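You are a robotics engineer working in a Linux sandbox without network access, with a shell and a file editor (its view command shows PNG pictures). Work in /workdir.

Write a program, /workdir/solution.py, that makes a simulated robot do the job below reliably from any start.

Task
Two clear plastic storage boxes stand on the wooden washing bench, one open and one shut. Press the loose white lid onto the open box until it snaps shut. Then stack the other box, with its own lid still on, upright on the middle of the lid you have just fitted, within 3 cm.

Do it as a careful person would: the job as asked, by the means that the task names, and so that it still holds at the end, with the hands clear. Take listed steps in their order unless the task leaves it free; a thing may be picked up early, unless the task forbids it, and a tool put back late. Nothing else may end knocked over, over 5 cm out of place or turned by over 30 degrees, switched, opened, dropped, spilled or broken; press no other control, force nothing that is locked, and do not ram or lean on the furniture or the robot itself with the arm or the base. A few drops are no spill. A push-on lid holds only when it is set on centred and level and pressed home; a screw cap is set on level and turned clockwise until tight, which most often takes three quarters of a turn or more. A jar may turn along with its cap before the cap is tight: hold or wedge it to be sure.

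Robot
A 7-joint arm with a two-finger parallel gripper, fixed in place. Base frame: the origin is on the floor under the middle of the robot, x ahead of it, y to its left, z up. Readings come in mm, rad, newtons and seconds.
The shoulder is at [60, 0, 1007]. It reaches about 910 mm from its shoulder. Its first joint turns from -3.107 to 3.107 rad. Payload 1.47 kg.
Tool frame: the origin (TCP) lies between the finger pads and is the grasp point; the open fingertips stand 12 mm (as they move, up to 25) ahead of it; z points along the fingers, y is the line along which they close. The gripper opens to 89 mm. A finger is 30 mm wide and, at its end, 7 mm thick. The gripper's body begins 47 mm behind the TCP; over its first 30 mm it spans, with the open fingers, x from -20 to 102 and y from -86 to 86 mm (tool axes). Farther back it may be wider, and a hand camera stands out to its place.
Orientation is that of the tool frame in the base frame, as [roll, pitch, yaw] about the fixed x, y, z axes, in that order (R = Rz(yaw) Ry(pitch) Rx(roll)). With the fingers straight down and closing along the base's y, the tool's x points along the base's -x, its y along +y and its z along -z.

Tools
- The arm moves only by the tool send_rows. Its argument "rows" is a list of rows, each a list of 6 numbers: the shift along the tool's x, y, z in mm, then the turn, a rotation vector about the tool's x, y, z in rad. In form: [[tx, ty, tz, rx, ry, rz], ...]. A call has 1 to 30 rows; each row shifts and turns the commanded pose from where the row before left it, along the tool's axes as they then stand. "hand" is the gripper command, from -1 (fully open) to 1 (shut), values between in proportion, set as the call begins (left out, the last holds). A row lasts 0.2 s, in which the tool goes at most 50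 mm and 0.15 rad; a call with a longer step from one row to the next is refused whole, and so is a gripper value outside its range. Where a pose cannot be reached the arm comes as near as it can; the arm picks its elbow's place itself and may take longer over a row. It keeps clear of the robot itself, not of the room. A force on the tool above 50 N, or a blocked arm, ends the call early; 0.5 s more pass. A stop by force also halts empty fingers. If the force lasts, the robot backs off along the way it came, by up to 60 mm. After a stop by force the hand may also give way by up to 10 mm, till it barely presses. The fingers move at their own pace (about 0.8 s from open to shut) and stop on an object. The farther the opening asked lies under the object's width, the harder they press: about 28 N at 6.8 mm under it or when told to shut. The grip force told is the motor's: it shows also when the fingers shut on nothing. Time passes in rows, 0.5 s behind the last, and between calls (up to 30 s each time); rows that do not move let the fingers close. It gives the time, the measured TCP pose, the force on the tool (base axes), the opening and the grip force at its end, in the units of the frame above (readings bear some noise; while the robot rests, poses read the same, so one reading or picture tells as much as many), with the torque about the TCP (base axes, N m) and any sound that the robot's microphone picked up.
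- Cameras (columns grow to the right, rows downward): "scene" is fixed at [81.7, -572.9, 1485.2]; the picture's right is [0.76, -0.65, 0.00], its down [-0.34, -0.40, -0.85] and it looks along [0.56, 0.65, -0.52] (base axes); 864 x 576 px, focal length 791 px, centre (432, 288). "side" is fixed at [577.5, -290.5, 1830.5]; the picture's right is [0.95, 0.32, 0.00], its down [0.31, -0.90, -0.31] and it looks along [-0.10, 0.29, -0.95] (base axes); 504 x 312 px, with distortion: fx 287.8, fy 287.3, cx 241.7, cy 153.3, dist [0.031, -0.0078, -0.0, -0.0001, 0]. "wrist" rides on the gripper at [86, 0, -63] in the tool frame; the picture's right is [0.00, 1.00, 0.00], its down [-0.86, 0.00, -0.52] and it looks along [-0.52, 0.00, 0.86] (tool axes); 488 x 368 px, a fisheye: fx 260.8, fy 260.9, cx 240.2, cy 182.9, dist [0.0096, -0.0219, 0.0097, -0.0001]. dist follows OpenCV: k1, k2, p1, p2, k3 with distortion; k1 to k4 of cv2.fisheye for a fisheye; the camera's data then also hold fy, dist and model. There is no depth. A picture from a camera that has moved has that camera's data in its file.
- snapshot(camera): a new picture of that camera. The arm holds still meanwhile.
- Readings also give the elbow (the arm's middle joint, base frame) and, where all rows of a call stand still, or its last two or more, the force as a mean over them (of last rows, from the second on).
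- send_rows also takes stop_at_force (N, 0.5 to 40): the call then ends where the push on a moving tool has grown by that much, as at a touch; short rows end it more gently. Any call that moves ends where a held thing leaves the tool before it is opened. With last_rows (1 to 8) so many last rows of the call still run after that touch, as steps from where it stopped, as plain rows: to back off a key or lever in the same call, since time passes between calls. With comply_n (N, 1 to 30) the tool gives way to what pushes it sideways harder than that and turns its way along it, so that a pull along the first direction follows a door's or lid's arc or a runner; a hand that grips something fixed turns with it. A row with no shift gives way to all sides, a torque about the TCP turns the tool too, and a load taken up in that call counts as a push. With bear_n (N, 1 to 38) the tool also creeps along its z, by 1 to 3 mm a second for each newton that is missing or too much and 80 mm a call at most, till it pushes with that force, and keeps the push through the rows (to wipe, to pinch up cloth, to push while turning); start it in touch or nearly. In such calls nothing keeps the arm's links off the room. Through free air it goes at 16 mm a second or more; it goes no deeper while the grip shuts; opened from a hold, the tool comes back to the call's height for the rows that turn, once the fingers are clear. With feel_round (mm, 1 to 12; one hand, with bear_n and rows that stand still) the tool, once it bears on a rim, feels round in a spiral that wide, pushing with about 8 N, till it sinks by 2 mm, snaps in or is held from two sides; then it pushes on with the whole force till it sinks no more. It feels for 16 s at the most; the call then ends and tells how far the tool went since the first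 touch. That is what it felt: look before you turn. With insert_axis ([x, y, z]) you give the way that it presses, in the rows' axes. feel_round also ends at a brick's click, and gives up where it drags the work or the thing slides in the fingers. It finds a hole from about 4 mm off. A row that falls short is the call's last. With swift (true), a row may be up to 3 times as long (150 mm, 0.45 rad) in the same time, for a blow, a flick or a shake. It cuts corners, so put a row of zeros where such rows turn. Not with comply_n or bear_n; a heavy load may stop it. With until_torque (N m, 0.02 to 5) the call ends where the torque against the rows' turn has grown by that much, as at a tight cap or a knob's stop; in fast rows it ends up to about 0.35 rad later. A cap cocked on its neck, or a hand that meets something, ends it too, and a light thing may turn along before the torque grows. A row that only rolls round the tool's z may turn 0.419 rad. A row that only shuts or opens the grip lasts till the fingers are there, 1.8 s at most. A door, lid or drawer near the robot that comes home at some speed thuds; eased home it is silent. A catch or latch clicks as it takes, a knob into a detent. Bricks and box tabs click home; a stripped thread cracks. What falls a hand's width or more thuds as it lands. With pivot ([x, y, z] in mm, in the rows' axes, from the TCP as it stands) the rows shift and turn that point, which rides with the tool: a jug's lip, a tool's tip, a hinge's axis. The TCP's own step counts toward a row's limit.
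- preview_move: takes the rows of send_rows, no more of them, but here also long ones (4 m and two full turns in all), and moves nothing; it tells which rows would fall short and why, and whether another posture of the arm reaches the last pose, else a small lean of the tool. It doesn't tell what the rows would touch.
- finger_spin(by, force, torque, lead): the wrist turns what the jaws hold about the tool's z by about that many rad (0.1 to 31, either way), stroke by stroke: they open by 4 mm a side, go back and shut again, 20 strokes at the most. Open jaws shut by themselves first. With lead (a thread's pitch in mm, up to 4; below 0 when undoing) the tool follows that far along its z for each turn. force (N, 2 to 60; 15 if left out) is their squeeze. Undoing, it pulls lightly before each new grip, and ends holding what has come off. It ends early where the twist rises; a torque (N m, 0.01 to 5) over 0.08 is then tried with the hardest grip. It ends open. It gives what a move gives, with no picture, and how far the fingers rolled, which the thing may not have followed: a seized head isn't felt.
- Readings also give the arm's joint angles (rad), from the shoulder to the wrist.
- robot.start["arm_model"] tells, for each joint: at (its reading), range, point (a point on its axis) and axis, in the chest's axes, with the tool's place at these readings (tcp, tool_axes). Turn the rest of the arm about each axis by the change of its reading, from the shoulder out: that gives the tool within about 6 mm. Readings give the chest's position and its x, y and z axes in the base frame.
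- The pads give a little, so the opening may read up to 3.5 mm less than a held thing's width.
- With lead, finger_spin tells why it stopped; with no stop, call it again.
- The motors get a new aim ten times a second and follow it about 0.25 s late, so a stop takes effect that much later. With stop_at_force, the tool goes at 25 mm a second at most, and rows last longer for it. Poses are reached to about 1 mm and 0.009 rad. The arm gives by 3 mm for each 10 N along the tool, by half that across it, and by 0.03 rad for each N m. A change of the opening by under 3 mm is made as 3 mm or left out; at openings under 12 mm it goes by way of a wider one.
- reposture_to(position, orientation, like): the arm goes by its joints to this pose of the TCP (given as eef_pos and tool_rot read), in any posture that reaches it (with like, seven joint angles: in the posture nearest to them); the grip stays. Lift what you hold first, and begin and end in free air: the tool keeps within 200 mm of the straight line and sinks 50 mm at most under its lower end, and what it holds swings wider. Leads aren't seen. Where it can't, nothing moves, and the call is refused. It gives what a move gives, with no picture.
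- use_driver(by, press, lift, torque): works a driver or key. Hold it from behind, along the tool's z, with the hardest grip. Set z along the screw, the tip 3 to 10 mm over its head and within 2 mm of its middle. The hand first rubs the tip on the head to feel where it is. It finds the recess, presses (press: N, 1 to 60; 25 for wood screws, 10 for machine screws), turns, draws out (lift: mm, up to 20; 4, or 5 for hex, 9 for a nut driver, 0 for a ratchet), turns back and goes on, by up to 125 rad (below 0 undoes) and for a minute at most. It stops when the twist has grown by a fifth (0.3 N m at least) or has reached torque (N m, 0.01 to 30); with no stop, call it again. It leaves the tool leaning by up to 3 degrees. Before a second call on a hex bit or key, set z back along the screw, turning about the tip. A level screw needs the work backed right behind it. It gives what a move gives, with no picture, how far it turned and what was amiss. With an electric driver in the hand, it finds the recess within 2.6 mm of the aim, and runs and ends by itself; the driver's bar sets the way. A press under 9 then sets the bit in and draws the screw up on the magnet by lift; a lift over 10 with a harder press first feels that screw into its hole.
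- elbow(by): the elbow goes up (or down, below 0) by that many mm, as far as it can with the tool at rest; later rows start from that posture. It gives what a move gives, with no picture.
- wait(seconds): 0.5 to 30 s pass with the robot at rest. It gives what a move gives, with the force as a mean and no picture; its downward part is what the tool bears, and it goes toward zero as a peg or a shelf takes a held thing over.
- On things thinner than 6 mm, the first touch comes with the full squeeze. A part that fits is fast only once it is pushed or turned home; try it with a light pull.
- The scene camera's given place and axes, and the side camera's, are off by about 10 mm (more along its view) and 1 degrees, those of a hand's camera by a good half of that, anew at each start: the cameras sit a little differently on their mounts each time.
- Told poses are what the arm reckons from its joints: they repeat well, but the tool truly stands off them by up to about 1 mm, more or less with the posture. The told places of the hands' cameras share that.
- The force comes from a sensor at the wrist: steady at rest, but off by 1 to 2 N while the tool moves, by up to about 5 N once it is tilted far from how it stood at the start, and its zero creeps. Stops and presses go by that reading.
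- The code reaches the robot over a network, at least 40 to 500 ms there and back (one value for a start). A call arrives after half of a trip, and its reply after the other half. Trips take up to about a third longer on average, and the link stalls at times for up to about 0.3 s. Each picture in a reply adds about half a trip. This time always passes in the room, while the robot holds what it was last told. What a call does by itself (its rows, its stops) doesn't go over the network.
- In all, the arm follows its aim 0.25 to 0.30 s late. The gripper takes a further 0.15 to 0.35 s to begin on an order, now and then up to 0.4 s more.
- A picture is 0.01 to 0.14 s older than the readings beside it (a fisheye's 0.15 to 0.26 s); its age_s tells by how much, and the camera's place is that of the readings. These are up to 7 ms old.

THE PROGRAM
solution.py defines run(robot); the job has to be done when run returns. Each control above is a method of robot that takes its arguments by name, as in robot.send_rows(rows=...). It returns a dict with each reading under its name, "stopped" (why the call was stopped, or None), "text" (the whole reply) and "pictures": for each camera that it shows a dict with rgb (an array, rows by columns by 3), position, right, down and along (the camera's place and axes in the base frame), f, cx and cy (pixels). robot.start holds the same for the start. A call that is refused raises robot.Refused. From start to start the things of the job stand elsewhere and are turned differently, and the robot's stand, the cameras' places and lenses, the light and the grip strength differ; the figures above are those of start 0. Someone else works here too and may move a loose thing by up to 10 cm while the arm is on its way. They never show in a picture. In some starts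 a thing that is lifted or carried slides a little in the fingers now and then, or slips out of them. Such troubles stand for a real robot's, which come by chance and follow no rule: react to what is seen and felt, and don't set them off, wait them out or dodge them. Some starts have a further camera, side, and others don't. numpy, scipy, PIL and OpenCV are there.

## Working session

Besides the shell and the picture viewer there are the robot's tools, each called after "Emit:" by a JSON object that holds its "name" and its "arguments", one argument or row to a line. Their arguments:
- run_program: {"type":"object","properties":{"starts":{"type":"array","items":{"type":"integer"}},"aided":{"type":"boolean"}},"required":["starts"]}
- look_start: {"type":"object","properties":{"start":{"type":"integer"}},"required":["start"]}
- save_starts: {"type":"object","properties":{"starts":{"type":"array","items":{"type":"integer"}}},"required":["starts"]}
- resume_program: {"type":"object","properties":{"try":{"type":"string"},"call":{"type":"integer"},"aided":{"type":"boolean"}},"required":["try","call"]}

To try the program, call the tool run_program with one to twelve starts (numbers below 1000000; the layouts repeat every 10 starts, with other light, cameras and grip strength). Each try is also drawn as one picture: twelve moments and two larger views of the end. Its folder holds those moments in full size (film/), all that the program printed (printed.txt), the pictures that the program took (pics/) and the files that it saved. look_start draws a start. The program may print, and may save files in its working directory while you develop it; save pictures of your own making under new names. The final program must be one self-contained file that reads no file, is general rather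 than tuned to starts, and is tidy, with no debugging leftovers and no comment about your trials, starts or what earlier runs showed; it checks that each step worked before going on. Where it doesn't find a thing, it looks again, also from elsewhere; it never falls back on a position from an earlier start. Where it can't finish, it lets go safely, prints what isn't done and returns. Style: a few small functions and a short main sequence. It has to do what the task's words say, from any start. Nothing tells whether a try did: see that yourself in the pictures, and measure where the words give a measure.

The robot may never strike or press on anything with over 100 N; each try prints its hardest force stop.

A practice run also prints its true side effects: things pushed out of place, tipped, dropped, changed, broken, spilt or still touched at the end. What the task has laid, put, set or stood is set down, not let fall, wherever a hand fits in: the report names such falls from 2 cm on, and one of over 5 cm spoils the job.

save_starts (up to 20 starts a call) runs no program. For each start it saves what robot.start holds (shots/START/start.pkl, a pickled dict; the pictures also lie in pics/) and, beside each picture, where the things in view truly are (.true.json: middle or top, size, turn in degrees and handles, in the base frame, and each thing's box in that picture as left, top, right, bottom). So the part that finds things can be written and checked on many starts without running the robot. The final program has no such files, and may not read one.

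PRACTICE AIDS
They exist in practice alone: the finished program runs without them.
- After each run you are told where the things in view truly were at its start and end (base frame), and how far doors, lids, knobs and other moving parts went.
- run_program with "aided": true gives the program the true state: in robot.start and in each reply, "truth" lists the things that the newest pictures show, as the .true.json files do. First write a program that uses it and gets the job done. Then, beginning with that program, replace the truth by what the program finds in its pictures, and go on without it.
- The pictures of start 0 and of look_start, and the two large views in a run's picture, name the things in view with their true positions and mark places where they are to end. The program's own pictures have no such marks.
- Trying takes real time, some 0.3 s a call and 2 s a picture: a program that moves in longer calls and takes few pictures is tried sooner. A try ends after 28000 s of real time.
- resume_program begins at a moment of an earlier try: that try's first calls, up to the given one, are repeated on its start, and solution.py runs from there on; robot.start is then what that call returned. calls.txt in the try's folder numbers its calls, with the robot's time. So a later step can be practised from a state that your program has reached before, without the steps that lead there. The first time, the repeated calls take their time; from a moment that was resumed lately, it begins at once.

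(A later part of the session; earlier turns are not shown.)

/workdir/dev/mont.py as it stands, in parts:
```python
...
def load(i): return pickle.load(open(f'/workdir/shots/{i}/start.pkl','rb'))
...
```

Emit:
{"name": "run_program", "arguments": {
  "starts": [20,21,22,23,24,25,26,27,28,29],
  "aided": true
}}

```text
start 20: the program ran to its end; ended at 40 s after 25 calls; force stops 0; side effects: none; picture: runs/010_start20/film.png
truly, at the start (base frame, mm): food box middle [588.0, 264.0, 880.0], turned -111.0 degrees; food box middle [649.0, -270.0, 880.0], turned -90.0 degrees; lid middle [610.0, -30.0, 863.0], turned -90.0 degrees
truly, at the end (base frame, mm): food box middle [588.0, 264.0, 880.0], turned -111.0 degrees; food box middle [649.0, -270.0, 880.0], turned -90.0 degrees; lid middle [610.0, -30.0, 863.0], turned -90.0 degrees; lid middle [649.0, -270.0, 909.0], turned -90.0 degrees; torch crank middle [849.0, -305.0, 915.0], turned to 0.0 degrees (shut 0.0, open 360.0); torch switch middle [869.0, -361.0, 898.0], slid to 0.0 (shut 0.0, open 8.0); dynamo torch middle [869.0, -333.0, 875.0], turned -90.0 degrees; soap flaker crank middle [843.0, -580.0, 948.0], turned to 0.0 degrees (shut 0.0, open 360.0); linen napkin middle [890.0, -70.0, 851.0], its own corners [[751.0, 46.0, 851.0], [775.0, -209.0, 851.0], [1028.0, -183.0, 851.0], [1003.0, 67.0, 851.0]], 98% lying open; flake drawer middle [921.0, -580.0, 877.0], slid to 0.0 (shut 0.0, open 80.0)
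truly, parts that move: torch crank turns from 0 (shut) to 360 (open) degrees: 0 at the start, 0 to 0 on the way, 0 at the end; torch switch slides from 0 (shut) to 8 (open) mm: 0 at the start, 0 to 0 on the way, 0 at the end; peg jaw turns from 0 (shut) to 20 (open) degrees: -0 at the start, -0 to -0 on the way, -0 at the end; peg jaw turns from 0 (shut) to 20 (open) degrees: -0 at the start, -0 to -0 on the way, -0 at the end; peg jaw turns from 0 (shut) to 20 (open) degrees: -0 at the start, -0 to -0 on the way, -0 at the end; peg jaw turns from 0 (shut) to 20 (open) degrees: -0 at the start, -0 to -0 on the way, -0 at the end; peg jaw turns from 0 (shut) to 20 (open) degrees: -0 at the start, -0 to -0 on the way, -0 at the end; soap flaker crank turns from 0 (shut) to 360 (open) degrees: 0 at the start, 0 to 0 on the way, 0 at the end
over 4.5 [ 599.1 -249.4 1151.4] [-0.918, 0.044, 0.414, 1.658, 0.281, 0.983, -0.606] None
over 6.9 [ 618.6   -0.2 1151.5] [-0.791, -0.175, 0.723, 1.868, 0.185, 0.864, -0.127] None
over 9.4 [ 618.8  279.7 1152.2] [-0.377, 0.297, 1.119, 1.496, -0.665, 1.122, 0.843] None
box 11.5 [ 532.7  315.8 1002.1] [0.051, 0.424, 0.923, 1.63, -0.887, 1.421, 1.92] None
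box 14.4 [ 520.5  230.3 1042.9] [-0.035, -0.267, 0.475, 2.285, 0.234, 0.557, -0.171] None
box 17.4 [ 596.1  188.1 1003. ] [-0.009, 0.284, 0.166, 1.665, 0.532, 1.222, -1.724] None
lid 22.9 [588.5  43.1 969.4] [-0.017, 0.197, 0.337, 1.873, -0.67, 1.182, 1.88] None
lid 25.8 [ 534.   -25.8 1007.5] [0.108, -0.344, -0.161, 2.485, -0.117, 0.45, 0.087] None
lid 28.7 [579.8 -99.9 969. ] [0.309, 0.258, -0.789, 1.861, 0.773, 1.253, -1.944] None
shut 34.0 [ 655.  -194.6 1010. ] [0.546, 0.698, -1.009, 1.379, 0.045, 1.211, 1.344] None
shut 37.0 [ 580.1 -238.6 1049.1] [0.724, -0.119, -1.124, 2.075, -0.199, 0.579, 0.141] None
shut 39.9 [ 596.2 -323.8 1010.4] [1.639, -0.836, -1.908, 1.375, -0.269, 1.232, -1.216] None

start 21: the program ran to its end; ended at 42 s after 25 calls; force stops 0; side effects: none; picture: runs/010_start21/film.png
truly, at the start (base frame, mm): food box middle [627.0, 160.0, 880.0], turned -137.0 degrees; food box middle [560.0, -302.0, 880.0], turned -90.0 degrees; lid middle [560.0, -30.0, 863.0], turned -90.0 degrees; lid middle [560.0, -302.0, 909.0], turned -90.0 degrees; torch crank middle [760.0, -337.0, 915.0], turned to 0.0 degrees (shut 0.0, open 360.0)
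truly, at the end (base frame, mm): food box middle [627.0, 160.0, 880.0], turned -137.0 degrees; food box middle [560.0, -302.0, 880.0], turned -90.0 degrees; lid middle [560.0, -30.0, 863.0], turned -90.0 degrees; lid middle [560.0, -302.0, 909.0], turned -90.0 degrees; torch crank middle [760.0, -337.0, 915.0], turned to 0.0 degrees (shut 0.0, open 360.0); torch switch middle [780.0, -393.0, 898.0], slid to 0.0 (shut 0.0, open 8.0); dynamo torch middle [780.0, -365.0, 875.0], turned -90.0 degrees; soap flaker crank middle [793.0, -580.0, 948.0], turned to 0.0 degrees (shut 0.0, open 360.0)
truly, parts that move: torch crank turns from 0 (shut) to 360 (open) degrees: 0 at the start, 0 to 0 on the way, 0 at the end; torch switch slides from 0 (shut) to 8 (open) mm: 0 at the start, 0 to 0 on the way, 0 at the end; soap flaker crank turns from 0 (shut) to 360 (open) degrees: 0 at the start, 0 to 0 on the way, 0 at the end; stain spray trigger turns from 0 (shut) to 18 (open) degrees: -0 at the start, -0 to -0 on the way, -0 at the end; peg jaw turns from 0 (shut) to 20 (open) degrees: -0 at the start, -0 to -0 on the way, -0 at the end; peg jaw turns from 0 (shut) to 20 (open) degrees: -0 at the start, -0 to -0 on the way, -0 at the end; peg jaw turns from 0 (shut) to 20 (open) degrees: -0 at the start, -0 to -0 on the way, -0 at the end; peg jaw turns from 0 (shut) to 20 (open) degrees: -0 at the start, -0 to -0 on the way, -0 at the end
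over 5.9 [ 598.3 -250.7 1151.5] [-0.969, 0.038, 0.459, 1.667, 0.291, 0.974, -0.62] None
over 8.3 [ 618.5    1.  1151.5] [-0.742, -0.168, 0.682, 1.866, 0.162, 0.862, -0.106] None
over 10.7 [ 618.3  280.2 1151.3] [-0.351, 0.281, 1.079, 1.499, -0.642, 1.114, 0.827] None
box 13.2 [ 582.2  220.5 1003.1] [-0.086, 0.391, 0.843, 1.637, -0.843, 1.396, 1.901] None
box 16.2 [ 554.3  140.3 1042.7] [-0.138, -0.264, 0.396, 2.297, 0.195, 0.543, -0.145] None
box 19.1 [ 620.8   83.3 1002. ] [-0.119, 0.286, 0.073, 1.662, 0.559, 1.243, -1.74] None
lid 24.5 [538.   43.3 968.8] [-0.428, 0.051, 0.763, 2.061, -0.646, 1.155, 1.918] None
lid 27.4 [ 484.5  -25.4 1007.4] [0.017, -0.529, -0.079, 2.632, -0.086, 0.492, 0.068] None
lid 30.4 [530.4 -99.1 969.6] [0.742, 0.112, -1.22, 2.047, 0.703, 1.199, -1.951] None
shut 36.0 [ 575.  -227.  1009.2] [0.023, 0.267, -0.267, 1.679, -0.51, 1.222, 1.71] None
shut 39.0 [ 495.4 -263.6 1049.4] [0.065, -0.312, -0.572, 2.285, -0.309, 0.59, 0.22] None
shut 42.0 [ 500.2 -349.7 1009.1] [1.278, -0.565, -1.892, 1.703, -0.003, 1.124, -1.377] None

start 22: the program ran to its end; ended at 47 s after 25 calls; force stops 0; side effects: none; picture: runs/010_start22/film.png
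truly, at the start (base frame, mm): food box middle [617.0, 264.0, 880.0], turned 169.0 degrees; food box middle [664.0, -270.0, 880.0], turned -90.0 degrees; lid middle [610.0, -30.0, 863.0], turned -90.0 degrees; lid middle [664.0, -270.0, 909.0], turned -90.0 degrees
truly, at the end (base frame, mm): food box middle [617.0, 264.0, 880.0], turned 169.0 degrees; lid middle [610.0, -30.0, 863.0], turned -90.0 degrees; lid middle [664.0, -270.0, 909.0], turned -90.0 degrees; torch crank middle [864.0, -305.0, 915.0], turned to 0.0 degrees (shut 0.0, open 360.0); torch switch middle [884.0, -361.0, 898.0], slid to 0.0 (shut 0.0, open 8.0); dynamo torch middle [884.0, -333.0, 875.0], turned -90.0 degrees; soap flaker crank middle [843.0, -580.0, 948.0], turned to 0.0 degrees (shut 0.0, open 360.0); linen napkin middle [890.0, -70.0, 851.0], its own corners [[751.0, 46.0, 851.0], [775.0, -209.0, 851.0], [1028.0, -183.0, 851.0], [1003.0, 67.0, 851.0]], 98% lying open; flake drawer middle [921.0, -580.0, 877.0], slid to 0.0 (shut 0.0, open 80.0)
truly, parts that move: torch crank turns from 0 (shut) to 360 (open) degrees: 0 at the start, 0 to 0 on the way, 0 at the end; torch switch slides from 0 (shut) to 8 (open) mm: 0 at the start, 0 to 0 on the way, 0 at the end; peg jaw turns from 0 (shut) to 20 (open) degrees: -0 at the start, -0 to -0 on the way, -0 at the end; peg jaw turns from 0 (shut) to 20 (open) degrees: -0 at the start, -0 to -0 on the way, -0 at the end; peg jaw turns from 0 (shut) to 20 (open) degrees: -0 at the start, -0 to -0 on the way, -0 at the end; peg jaw turns from 0 (shut) to 20 (open) degrees: -0 at the start, -0 to -0 on the way, -0 at the end; peg jaw turns from 0 (shut) to 20 (open) degrees: -0 at the start, -0 to -0 on the way, -0 at the end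; peg jaw turns from 0 (shut) to 20 (open) degrees: -0 at the start, -0 to -0 on the way, -0 at the end
over 6.0 [ 599.4 -249.4 1152.2] [-0.998, 0.04, 0.494, 1.665, 0.286, 0.972, -0.616] None
over 8.7 [ 619.2    0.2 1151.6] [-0.775, -0.171, 0.712, 1.866, 0.169, 0.862, -0.113] None
over 11.5 [ 619.3  280.2 1152.8] [-0.353, 0.3, 1.096, 1.48, -0.656, 1.133, 0.836] None
box 14.3 [ 562.8  317.2 1002.8] [0.12, 0.506, 0.855, 1.506, -0.923, 1.456, 1.895] None
box 17.7 [ 549.   232.2 1042.7] [-0.236, -0.188, 0.653, 2.203, 0.229, 0.546, -0.166] None
box 21.1 [ 623.7  188.1 1001.6] [-0.272, 0.408, 0.499, 1.557, 0.379, 1.194, -1.613] None
lid 27.1 [587.8  42.1 969.3] [-0.143, 0.211, 0.475, 1.868, -0.698, 1.204, 1.895] None
lid 30.4 [ 534.6  -25.8 1008. ] [0.012, -0.339, -0.066, 2.485, -0.052, 0.445, 0.04] None
lid 33.9 [580.1 -99.5 968.2] [0.239, 0.25, -0.709, 1.859, 0.757, 1.244, -1.939] None
shut 39.8 [ 668.6 -195.  1010.2] [0.464, 0.705, -0.915, 1.304, 0.007, 1.234, 1.365] None
shut 43.2 [ 594.9 -238.7 1049.9] [0.461, -0.009, -0.878, 2.026, -0.021, 0.578, 0.019] None
shut 46.6 [ 611.  -324.8 1009.1] [-0.295, 0.628, -0.661, 1.244, 0.913, 1.497, -1.799] None

start 23: the program ran to its end; ended at 41 s after 25 calls; force stops 0; side effects: none; picture: runs/010_start23/film.png
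truly, at the start (base frame, mm): food box middle [591.0, 379.0, 880.0], turned 33.0 degrees; food box middle [611.0, -220.0, 880.0], turned -90.0 degrees; lid middle [560.0, 20.0, 863.0], turned -90.0 degrees
truly, at the end (base frame, mm): food box middle [591.0, 379.0, 880.0], turned 33.0 degrees; food box middle [611.0, -220.0, 880.0], turned -90.0 degrees; lid middle [560.0, 20.0, 863.0], turned -90.0 degrees; lid middle [611.0, -220.0, 909.0], turned -90.0 degrees; torch crank middle [811.0, -255.0, 915.0], turned to 0.0 degrees (shut 0.0, open 360.0); torch switch middle [831.0, -311.0, 898.0], slid to 0.0 (shut 0.0, open 8.0); dynamo torch middle [831.0, -283.0, 875.0], turned -90.0 degrees; soap flaker crank middle [793.0, -530.0, 948.0], turned to 0.0 degrees (shut 0.0, open 360.0); linen napkin middle [840.0, -20.0, 851.0], its own corners [[701.0, 96.0, 851.0], [725.0, -159.0, 851.0], [978.0, -133.0, 851.0], [953.0, 117.0, 851.0]], 98% lying open; flake drawer middle [871.0, -530.0, 877.0], slid to 0.0 (shut 0.0, open 80.0)
truly, parts that move: torch crank turns from 0 (shut) to 360 (open) degrees: 0 at the start, 0 to 0 on the way, 0 at the end; torch switch slides from 0 (shut) to 8 (open) mm: 0 at the start, 0 to 0 on the way, 0 at the end; soap flaker crank turns from 0 (shut) to 360 (open) degrees: 0 at the start, 0 to 0 on the way, 0 at the end; stain spray trigger turns from 0 (shut) to 18 (open) degrees: -0 at the start, -0 to -0 on the way, -0 at the end; peg jaw turns from 0 (shut) to 20 (open) degrees: -0 at the start, -0 to -0 on the way, -0 at the end; peg jaw turns from 0 (shut) to 20 (open) degrees: -0 at the start, -0 to -0 on the way, -0 at the end; peg jaw turns from 0 (shut) to 20 (open) degrees: -0 at the start, -0 to -0 on the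 way, -0 at the end; peg jaw turns from 0 (shut) to 20 (open) degrees: -0 at the start, -0 to -0 on the way, -0 at the end
over 5.9 [ 598.2 -250.7 1152. ] [-0.714, 0.035, 0.195, 1.665, 0.311, 0.977, -0.634] None
over 8.3 [ 619.5    0.4 1150.8] [-0.485, -0.141, 0.45, 1.869, 0.099, 0.852, -0.066] None
over 10.6 [ 619.1  279.6 1150.7] [-0.178, 0.227, 0.852, 1.497, -0.55, 1.086, 0.78] None
box 12.8 [ 528.8  422.4 1002.8] [0.466, 0.597, 0.677, 1.314, -0.908, 1.471, 1.827] None
box 15.7 [ 529.7  334.4 1042.9] [-0.302, -0.049, 0.913, 2.072, 0.065, 0.555, -0.044] None
box 18.5 [ 611.1  306.5 1001.5] [-0.283, 0.665, 0.89, 1.374, 0.038, 1.199, -1.395] None
lid 24.2 [530.5  90.4 967.8] [-1.292, -0.529, 1.539, 2.101, -0.012, 0.981, 1.449] None
lid 27.1 [ 484.7   16.6 1008. ] [-0.169, -0.538, 0.208, 2.627, 0.229, 0.506, -0.171] None
lid 29.9 [536.9 -52.  968.6] [0.187, 0.042, -0.532, 2.063, 0.627, 1.148, -1.899] None
shut 35.4 [ 613.6 -144.1 1009.4] [-0.073, 0.29, 0.026, 1.634, -0.585, 1.26, 1.747] None
shut 38.3 [ 540.2 -192.8 1050.5] [-0.112, -0.243, -0.257, 2.262, -0.113, 0.571, 0.077] None
shut 41.1 [ 560.6 -276.2 1008.7] [-0.182, 0.354, -0.641, 1.611, 0.771, 1.367, -1.845] None

start 24: the program ran to its end; ended at 41 s after 25 calls; force stops 0; side effects: none; picture: runs/010_start24/film.png
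truly, at the start (base frame, mm): food box middle [548.0, 319.0, 880.0], turned -64.0 degrees; food box middle [506.0, -270.0, 880.0], turned -90.0 degrees; lid middle [610.0, -30.0, 863.0], turned -90.0 degrees; lid middle [506.0, -270.0, 909.0], turned -90.0 degrees
truly, at the end (base frame, mm): food box middle [548.0, 319.0, 880.0], turned -64.0 degrees; food box middle [506.0, -270.0, 880.0], turned -90.0 degrees; lid middle [610.0, -30.0, 863.0], turned -90.0 degrees; lid middle [506.0, -270.0, 909.0], turned -90.0 degrees; torch crank middle [706.0, -305.0, 915.0], turned to 0.0 degrees (shut 0.0, open 360.0); torch switch middle [726.0, -361.0, 898.0], slid to 0.0 (shut 0.0, open 8.0); dynamo torch middle [726.0, -333.0, 875.0], turned -90.0 degrees
truly, parts that move: torch crank turns from 0 (shut) to 360 (open) degrees: 0 at the start, 0 to 0 on the way, 0 at the end; torch switch slides from 0 (shut) to 8 (open) mm: 0 at the start, 0 to 0 on the way, 0 at the end; stain spray trigger turns from 0 (shut) to 18 (open) degrees: -0 at the start, -0 to -0 on the way, -0 at the end; peg jaw turns from 0 (shut) to 20 (open) degrees: -0 at the start, -0 to -0 on the way, -0 at the end
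over 5.8 [ 599.8 -250.6 1151.7] [-0.724, 0.045, 0.211, 1.651, 0.298, 0.988, -0.628] None
over 8.1 [ 619.2    0.6 1152. ] [-0.494, -0.143, 0.459, 1.868, 0.096, 0.855, -0.061] None
over 10.4 [ 619.3  279.5 1152.1] [-0.188, 0.223, 0.857, 1.501, -0.539, 1.077, 0.782] None
box 12.5 [ 486.7  363.5 1002.5] [0.25, 0.347, 0.791, 1.674, -0.81, 1.363, 1.887] None
box 15.4 [ 484.6  278.1 1042.6] [0.234, -0.276, 0.33, 2.309, 0.168, 0.552, -0.117] None
box 18.3 [ 565.5  244.4 1003. ] [0.255, 0.264, -0.01, 1.684, 0.578, 1.246, -1.761] None
lid 24.0 [587.4  43.8 968. ] [0.094, 0.188, 0.213, 1.881, -0.641, 1.164, 1.869] None
lid 26.9 [ 534.2  -25.7 1008.4] [0.19, -0.346, -0.243, 2.478, -0.183, 0.463, 0.133] None
lid 29.8 [580.2 -99.8 969. ] [0.475, 0.325, -0.997, 1.852, 0.852, 1.307, -1.993] None
shut 35.2 [ 519.6 -195.7 1008.4] [-0.026, 0.068, -0.15, 1.916, -0.569, 1.236, 1.808] None
shut 38.1 [ 441.3 -230.2 1048.7] [0.105, -0.586, -0.576, 2.459, -0.546, 0.691, 0.403] None
shut 41.0 [ 446.9 -317.8 1010. ] [0.918, -0.892, -1.435, 1.936, -0.405, 1.154, -1.093] None

start 25: the program ran to its end; ended at 41 s after 25 calls; force stops 0; side effects: none; picture: runs/010_start25/film.png
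truly, at the start (base frame, mm): food box middle [563.0, 312.0, 880.0], turned -166.0 degrees; food box middle [560.0, -320.0, 880.0], turned -90.0 degrees; lid middle [560.0, -30.0, 863.0], turned -90.0 degrees
truly, at the end (base frame, mm): food box middle [563.0, 312.0, 880.0], turned -166.0 degrees; food box middle [560.0, -320.0, 880.0], turned -90.0 degrees; lid middle [560.0, -30.0, 863.0], turned -90.0 degrees; lid middle [560.0, -320.0, 909.0], turned -90.0 degrees; torch crank middle [760.0, -355.0, 915.0], turned to 0.0 degrees (shut 0.0, open 360.0); torch switch middle [780.0, -411.0, 898.0], slid to 0.0 (shut 0.0, open 8.0); dynamo torch middle [780.0, -383.0, 875.0], turned -90.0 degrees; soap flaker crank middle [793.0, -580.0, 948.0], turned to 0.0 degrees (shut 0.0, open 360.0); grater drum middle [880.0, -580.0, 985.0], turned to 0.0 degrees (shut 0.0, open 360.0); flake drawer middle [871.0, -580.0, 877.0], slid to 0.0 (shut 0.0, open 80.0)
truly, parts that move: torch crank turns from 0 (shut) to 360 (open) degrees: 0 at the start, 0 to 0 on the way, 0 at the end; torch switch slides from 0 (shut) to 8 (open) mm: 0 at the start, 0 to 0 on the way, 0 at the end; soap flaker crank turns from 0 (shut) to 360 (open) degrees: 0 at the start, 0 to 0 on the way, 0 at the end; stain spray trigger turns from 0 (shut) to 18 (open) degrees: -0 at the start, -0 to -0 on the way, -0 at the end; peg jaw turns from 0 (shut) to 20 (open) degrees: -0 at the start, -0 to -0 on the way, -0 at the end; peg jaw turns from 0 (shut) to 20 (open) degrees: -0 at the start, -0 to -0 on the way, -0 at the end; peg jaw turns from 0 (shut) to 20 (open) degrees: -0 at the start, -0 to -0 on the way, -0 at the end; peg jaw turns from 0 (shut) to 20 (open) degrees: -0 at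 the start, -0 to -0 on the way, -0 at the end
over 4.6 [ 598.3 -250.  1151. ] [-0.981, 0.038, 0.473, 1.669, 0.291, 0.974, -0.62] None
over 7.1 [ 619.1    0.8 1151.9] [-0.754, -0.166, 0.693, 1.862, 0.166, 0.866, -0.11] None
over 9.6 [ 618.4  279.6 1151.9] [-0.353, 0.288, 1.087, 1.492, -0.649, 1.124, 0.833] None
box 11.7 [ 503.3  357.9 1002.4] [0.14, 0.435, 0.932, 1.621, -0.897, 1.431, 1.918] None
box 14.7 [ 498.9  272.3 1043. ] [0.049, -0.265, 0.483, 2.286, 0.241, 0.546, -0.171] None
box 17.6 [ 577.9  237.6 1002.1] [0.072, 0.293, 0.182, 1.658, 0.531, 1.225, -1.726] None
lid 23.3 [538.3  42.7 969.4] [-0.496, 0.059, 0.834, 2.054, -0.653, 1.169, 1.922] None
lid 26.4 [ 484.2  -24.9 1009. ] [-0.009, -0.531, -0.049, 2.628, -0.054, 0.497, 0.042] None
lid 29.4 [530.3 -99.6 968.7] [0.7, 0.103, -1.175, 2.049, 0.695, 1.19, -1.951] None
shut 34.9 [ 576.4 -245.8 1008.8] [0.033, 0.305, -0.325, 1.639, -0.48, 1.223, 1.686] None
shut 37.9 [ 496.4 -280.1 1048.9] [0.023, -0.271, -0.562, 2.255, -0.26, 0.583, 0.182] None
shut 40.8 [ 499.4 -366.1 1009.4] [-0.099, 0.482, -1.033, 1.593, 0.955, 1.489, -1.934] None

start 26: the program ran to its end; ended at 42 s after 25 calls; force stops 0; side effects: none; picture: runs/010_start26/film.png
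truly, at the start (base frame, mm): food box middle [609.0, 324.0, 880.0], turned 149.0 degrees; food box middle [580.0, -270.0, 880.0], turned -90.0 degrees; lid middle [610.0, -30.0, 863.0], turned -90.0 degrees
truly, at the end (base frame, mm): food box middle [609.0, 324.0, 880.0], turned 149.0 degrees; food box middle [580.0, -270.0, 880.0], turned -90.0 degrees; lid middle [610.0, -30.0, 863.0], turned -90.0 degrees; lid middle [580.0, -270.0, 909.0], turned -90.0 degrees; torch crank middle [780.0, -305.0, 915.0], turned to 0.0 degrees (shut 0.0, open 360.0); torch switch middle [800.0, -361.0, 898.0], slid to 0.0 (shut 0.0, open 8.0); dynamo torch middle [800.0, -333.0, 875.0], turned -90.0 degrees; soap flaker crank middle [843.0, -580.0, 948.0], turned to 0.0 degrees (shut 0.0, open 360.0)
truly, parts that move: torch crank turns from 0 (shut) to 360 (open) degrees: 0 at the start, 0 to 0 on the way, 0 at the end; torch switch slides from 0 (shut) to 8 (open) mm: 0 at the start, 0 to 0 on the way, 0 at the end; peg jaw turns from 0 (shut) to 20 (open) degrees: -0 at the start, -0 to -0 on the way, -0 at the end; peg jaw turns from 0 (shut) to 20 (open) degrees: -0 at the start, -0 to -0 on the way, -0 at the end; peg jaw turns from 0 (shut) to 20 (open) degrees: -0 at the start, -0 to -0 on the way, -0 at the end; peg jaw turns from 0 (shut) to 20 (open) degrees: -0 at the start, -0 to -0 on the way, -0 at the end; peg jaw turns from 0 (shut) to 20 (open) degrees: -0 at the start, -0 to -0 on the way, -0 at the end; peg jaw turns from 0 (shut) to 20 (open) degrees: -0 at the start, -0 to -0 on the way, -0 at the end
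over 4.1 [ 599.5 -249.2 1152.1] [-0.963, 0.04, 0.457, 1.662, 0.29, 0.977, -0.616] None
over 6.6 [ 618.9    0.3 1151.3] [-0.738, -0.166, 0.679, 1.864, 0.162, 0.864, -0.108] None
over 9.3 [ 619.8  279.7 1151.8] [-0.34, 0.286, 1.07, 1.491, -0.644, 1.119, 0.831] None
box 11.6 [ 550.7  373.1 1003. ] [0.276, 0.583, 0.815, 1.388, -0.951, 1.491, 1.869] None
box 14.7 [ 543.7  285.2 1042.9] [-0.41, -0.134, 0.918, 2.128, 0.19, 0.555, -0.133] None
box 17.9 [ 623.1  249.4 1002. ] [-0.377, 0.578, 0.831, 1.457, 0.134, 1.178, -1.459] None
lid 23.8 [587.1  43.3 968. ] [-0.361, 0.246, 0.724, 1.866, -0.757, 1.239, 1.946] None
lid 26.9 [ 534.6  -26.  1008.8] [-0.162, -0.337, 0.106, 2.477, 0.07, 0.461, -0.051] None
lid 30.0 [ 580.5 -100.   968.7] [0.007, 0.208, -0.449, 1.873, 0.698, 1.196, -1.902] None
shut 35.7 [ 589.9 -194.4 1010. ] [0.01, 0.269, -0.18, 1.67, -0.534, 1.234, 1.716] None
shut 38.8 [ 512.3 -234.3 1049.6] [0.005, -0.29, -0.454, 2.286, -0.251, 0.583, 0.19] None
shut 42.0 [ 524.4 -321.6 1009.8] [0.002, 0.445, -1.025, 1.625, 0.92, 1.464, -1.934] None

start 27: the program ran to its end; ended at 44 s after 25 calls; force stops 0; side effects: none; picture: runs/010_start27/film.png
truly, at the start (base frame, mm): food box middle [822.0, 156.0, 880.0], turned -101.0 degrees; food box middle [650.0, -270.0, 880.0], turned -90.0 degrees; lid middle [610.0, -30.0, 863.0], turned -90.0 degrees; lid middle [650.0, -270.0, 909.0], turned -90.0 degrees
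truly, at the end (base frame, mm): food box middle [822.0, 156.0, 880.0], turned -101.0 degrees; food box middle [650.0, -270.0, 880.0], turned -90.0 degrees; lid middle [610.0, -30.0, 863.0], turned -90.0 degrees; lid middle [650.0, -270.0, 909.0], turned -90.0 degrees; torch crank middle [850.0, -305.0, 915.0], turned to 0.0 degrees (shut 0.0, open 360.0); torch switch middle [870.0, -361.0, 898.0], slid to 0.0 (shut 0.0, open 8.0); dynamo torch middle [870.0, -333.0, 875.0], turned -90.0 degrees; soap flaker crank middle [843.0, -580.0, 948.0], turned to 0.0 degrees (shut 0.0, open 360.0); linen napkin middle [890.0, -70.0, 851.0], its own corners [[751.0, 46.0, 851.0], [775.0, -209.0, 851.0], [1028.0, -183.0, 851.0], [1003.0, 67.0, 851.0]], 98% lying open; flake drawer middle [921.0, -580.0, 877.0], slid to 0.0 (shut 0.0, open 80.0)
truly, parts that move: torch crank turns from 0 (shut) to 360 (open) degrees: 0 at the start, 0 to 0 on the way, 0 at the end; torch switch slides from 0 (shut) to 8 (open) mm: 0 at the start, 0 to 0 on the way, 0 at the end; peg jaw turns from 0 (shut) to 20 (open) degrees: -0 at the start, -0 to -0 on the way, -0 at the end; peg jaw turns from 0 (shut) to 20 (open) degrees: -0 at the start, -0 to -0 on the way, -0 at the end; peg jaw turns from 0 (shut) to 20 (open) degrees: -0 at the start, -0 to -0 on the way, -0 at the end; peg jaw turns from 0 (shut) to 20 (open) degrees: -0 at the start, -0 to -0 on the way, -0 at the end; peg jaw turns from 0 (shut) to 20 (open) degrees: -0 at the start, -0 to -0 on the way, -0 at the end; peg jaw turns from 0 (shut) to 20 (open) degrees: -0 at the start, -0 to -0 on the way, -0 at the end
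over 5.9 [ 598.9 -250.8 1151.4] [-1.035, 0.04, 0.529, 1.667, 0.284, 0.97, -0.611] None
over 8.7 [ 617.8    0.1 1152.1] [-0.81, -0.178, 0.742, 1.861, 0.18, 0.873, -0.12] None
over 11.7 [ 618.2  280.4 1151.8] [-0.344, 0.281, 1.07, 1.496, -0.634, 1.114, 0.826] None
box 14.5 [ 749.1  177.3 1002.5] [-0.208, 0.642, 0.771, 1.377, -0.939, 0.986, 1.073] None
box 16.7 [ 747.8  141.1 1043.2] [-0.567, 0.627, 1.047, 1.484, -0.768, 0.833, 0.424] None
box 18.9 [ 763.6  106.8 1002.4] [-0.703, 0.89, 1.216, 1.395, -0.709, 0.887, -0.239] None
lid 23.6 [587.8  43.7 968.9] [-0.447, 0.272, 0.826, 1.855, -0.787, 1.264, 1.955] None
lid 27.1 [ 534.1  -26.6 1008.1] [-0.209, -0.344, 0.154, 2.489, 0.12, 0.443, -0.093] None
lid 30.5 [580.1 -99.6 967.5] [-0.051, 0.202, -0.379, 1.874, 0.675, 1.183, -1.88] None
shut 36.4 [ 656.4 -194.3 1009.9] [0.234, 0.529, -0.506, 1.372, -0.307, 1.239, 1.534] None
shut 39.8 [ 580.8 -238.  1050.3] [0.093, -0.059, -0.511, 2.077, -0.066, 0.567, 0.051] None
shut 43.3 [ 597.1 -324.  1008.4] [-0.389, 0.536, -0.49, 1.333, 0.801, 1.419, -1.782] None

start 28: the program ran to its end; ended at 41 s after 25 calls; force stops 0; side effects: none; picture: runs/010_start28/film.png
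truly, at the start (base frame, mm): food box middle [590.0, 115.0, 880.0], turned -48.0 degrees; food box middle [583.0, -320.0, 880.0], turned -90.0 degrees; lid middle [610.0, -80.0, 863.0], turned -90.0 degrees
truly, at the end (base frame, mm): food box middle [599.0, 199.0, 880.0], turned -47.0 degrees; food box middle [583.0, -320.0, 880.0], turned -90.0 degrees; lid middle [610.0, -80.0, 863.0], turned -90.0 degrees; lid middle [583.0, -320.0, 909.0], turned -90.0 degrees; torch crank middle [783.0, -355.0, 915.0], turned to 0.0 degrees (shut 0.0, open 360.0); torch switch middle [803.0, -411.0, 898.0], slid to 0.0 (shut 0.0, open 8.0); dynamo torch middle [803.0, -383.0, 875.0], turned -90.0 degrees; soap flaker crank middle [843.0, -630.0, 948.0], turned to 0.0 degrees (shut 0.0, open 360.0)
truly, parts that move: torch crank turns from 0 (shut) to 360 (open) degrees: 0 at the start, 0 to 0 on the way, 0 at the end; torch switch slides from 0 (shut) to 8 (open) mm: 0 at the start, 0 to 0 on the way, 0 at the end; peg jaw turns from 0 (shut) to 20 (open) degrees: -0 at the start, -0 to -0 on the way, -0 at the end; peg jaw turns from 0 (shut) to 20 (open) degrees: -0 at the start, -0 to -0 on the way, -0 at the end; peg jaw turns from 0 (shut) to 20 (open) degrees: -0 at the start, -0 to -0 on the way, -0 at the end; soap flaker crank turns from 0 (shut) to 360 (open) degrees: 0 at the start, 0 to 0 on the way, 0 at the end
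over 4.0 [ 599.3 -249.4 1151.5] [-0.74, 0.038, 0.229, 1.662, 0.302, 0.979, -0.625] None
over 6.4 [ 618.6   -0.1 1150.5] [-0.515, -0.143, 0.475, 1.868, 0.103, 0.859, -0.07] None
over 9.1 [ 618.7  279.9 1151.9] [-0.201, 0.229, 0.876, 1.499, -0.552, 1.086, 0.784] None
box 11.7 [ 549.7  178.5 1002.4] [-0.099, 0.176, 0.724, 1.843, -0.695, 1.281, 1.873] None
box 14.8 [ 515.8   98.7 1042.6] [0.148, -0.408, 0.063, 2.438, 0.035, 0.565, -0.024] None
box 17.9 [ 580.1   40.3 1002.5] [0.379, 0.159, -0.564, 1.847, 0.67, 1.265, -1.864] None
lid 23.4 [594.2  -5.2 968.9] [0.209, 0.206, -0.01, 1.857, -0.604, 1.159, 1.838] None
lid 26.4 [ 535.2  -70.1 1007.1] [0.269, -0.342, -0.412, 2.457, -0.264, 0.468, 0.19] None
lid 29.5 [ 574.4 -147.3  969.2] [1.576, -0.497, -1.88, 1.89, 0.08, 1.011, -1.487] None
shut 35.1 [ 597.6 -245.2 1009.8] [0.728, 1.08, -1.606, 1.536, 0.628, 1.304, 1.0] None
shut 38.1 [ 517.8 -280.4 1049.5] [1.321, 0.445, -1.997, 2.161, 0.689, 0.705, -0.485] None
shut 41.2 [ 524.3 -367.1 1008.8] [1.491, -0.571, -2.101, 1.56, 0.058, 1.162, -1.405] None

start 29: the program ran to its end; ended at 50 s after 25 calls; force stops 0; side effects: none; picture: runs/010_start29/film.png
truly, at the start (base frame, mm): food box middle [556.0, 290.0, 880.0], turned 8.0 degrees; food box middle [527.0, -220.0, 880.0], turned -90.0 degrees; lid middle [610.0, 20.0, 863.0], turned -90.0 degrees
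truly, at the end (base frame, mm): food box middle [556.0, 290.0, 880.0], turned 8.0 degrees; food box middle [527.0, -220.0, 880.0], turned -90.0 degrees; lid middle [610.0, 20.0, 863.0], turned -90.0 degrees; lid middle [527.0, -220.0, 909.0], turned -90.0 degrees; torch crank middle [727.0, -255.0, 915.0], turned to 0.0 degrees (shut 0.0, open 360.0); torch switch middle [747.0, -311.0, 898.0], slid to 0.0 (shut 0.0, open 8.0); dynamo torch middle [747.0, -282.0, 875.0], turned -90.0 degrees
truly, parts that move: torch crank turns from 0 (shut) to 360 (open) degrees: 0 at the start, 0 to 0 on the way, 0 at the end; torch switch slides from 0 (shut) to 8 (open) mm: 0 at the start, 0 to 0 on the way, 0 at the end; soap flaker crank turns from 0 (shut) to 360 (open) degrees: 0 at the start, 0 to 0 on the way, 0 at the end
over 4.8 [ 599.3 -249.2 1151.3] [-0.908, 0.038, 0.4, 1.667, 0.3, 0.974, -0.623] None
over 8.0 [ 619.4    0.3 1151.3] [-0.794, -0.171, 0.73, 1.862, 0.176, 0.867, -0.117] None
over 11.2 [ 619.   280.1 1151.6] [-0.36, 0.297, 1.101, 1.489, -0.661, 1.127, 0.84] None
box 14.1 [ 497.7  338.6 1002.4] [0.056, 0.377, 0.976, 1.698, -0.871, 1.403, 1.936] None
box 17.9 [ 491.2  251.5 1042.4] [0.124, -0.312, 0.38, 2.335, 0.243, 0.56, -0.183] None
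box 21.6 [ 569.6  214.1 1003. ] [0.176, 0.229, 0.019, 1.731, 0.572, 1.227, -1.761] None
lid 28.0 [581.9  91.4 967.6] [0.11, 0.197, 0.297, 1.876, -0.66, 1.175, 1.873] None
lid 31.8 [ 534.3   16.8 1008.9] [0.225, -0.346, -0.188, 2.48, -0.136, 0.457, 0.098] None
lid 35.5 [586.6 -53.  968. ] [0.496, 0.291, -0.908, 1.859, 0.819, 1.279, -1.972] None
shut 41.9 [ 534.  -143.3 1010. ] [-0.009, 0.049, -0.052, 1.937, -0.583, 1.236, 1.82] None
shut 45.6 [ 458.4 -187.9 1048.8] [0.145, -0.592, -0.524, 2.478, -0.506, 0.679, 0.368] None
shut 49.4 [ 472.5 -273.8 1010.2] [0.991, -0.843, -1.436, 1.953, -0.351, 1.143, -1.124] None
```

```bash
cd /workdir; ls runs/010_start20 | tr '\n' ' '; cat > dev/v.py <<'E'
import pickle,cv2,numpy as np
V={s:pickle.load(open(f'/workdir/runs/010_start{s}/views.pkl','rb')) for s in range(20,30)}
ims=[V[s][k]['pic']['rgb'][:,:,::-1] for s,k in ((20,0),(21,1),(27,2),(22,4),(23,3),(24,4),(25,4),(26,5),(27,4),(28,10),(29,9),(25,7))]
cv2.imwrite('dev/t.png',np.vstack([np.hstack(ims[k:k+3]) for k in range(0,12,3)]))
E
python3 dev/v.py
```

```text
calls.txt film film.png pics printed.txt solution.py views.pkl 
```

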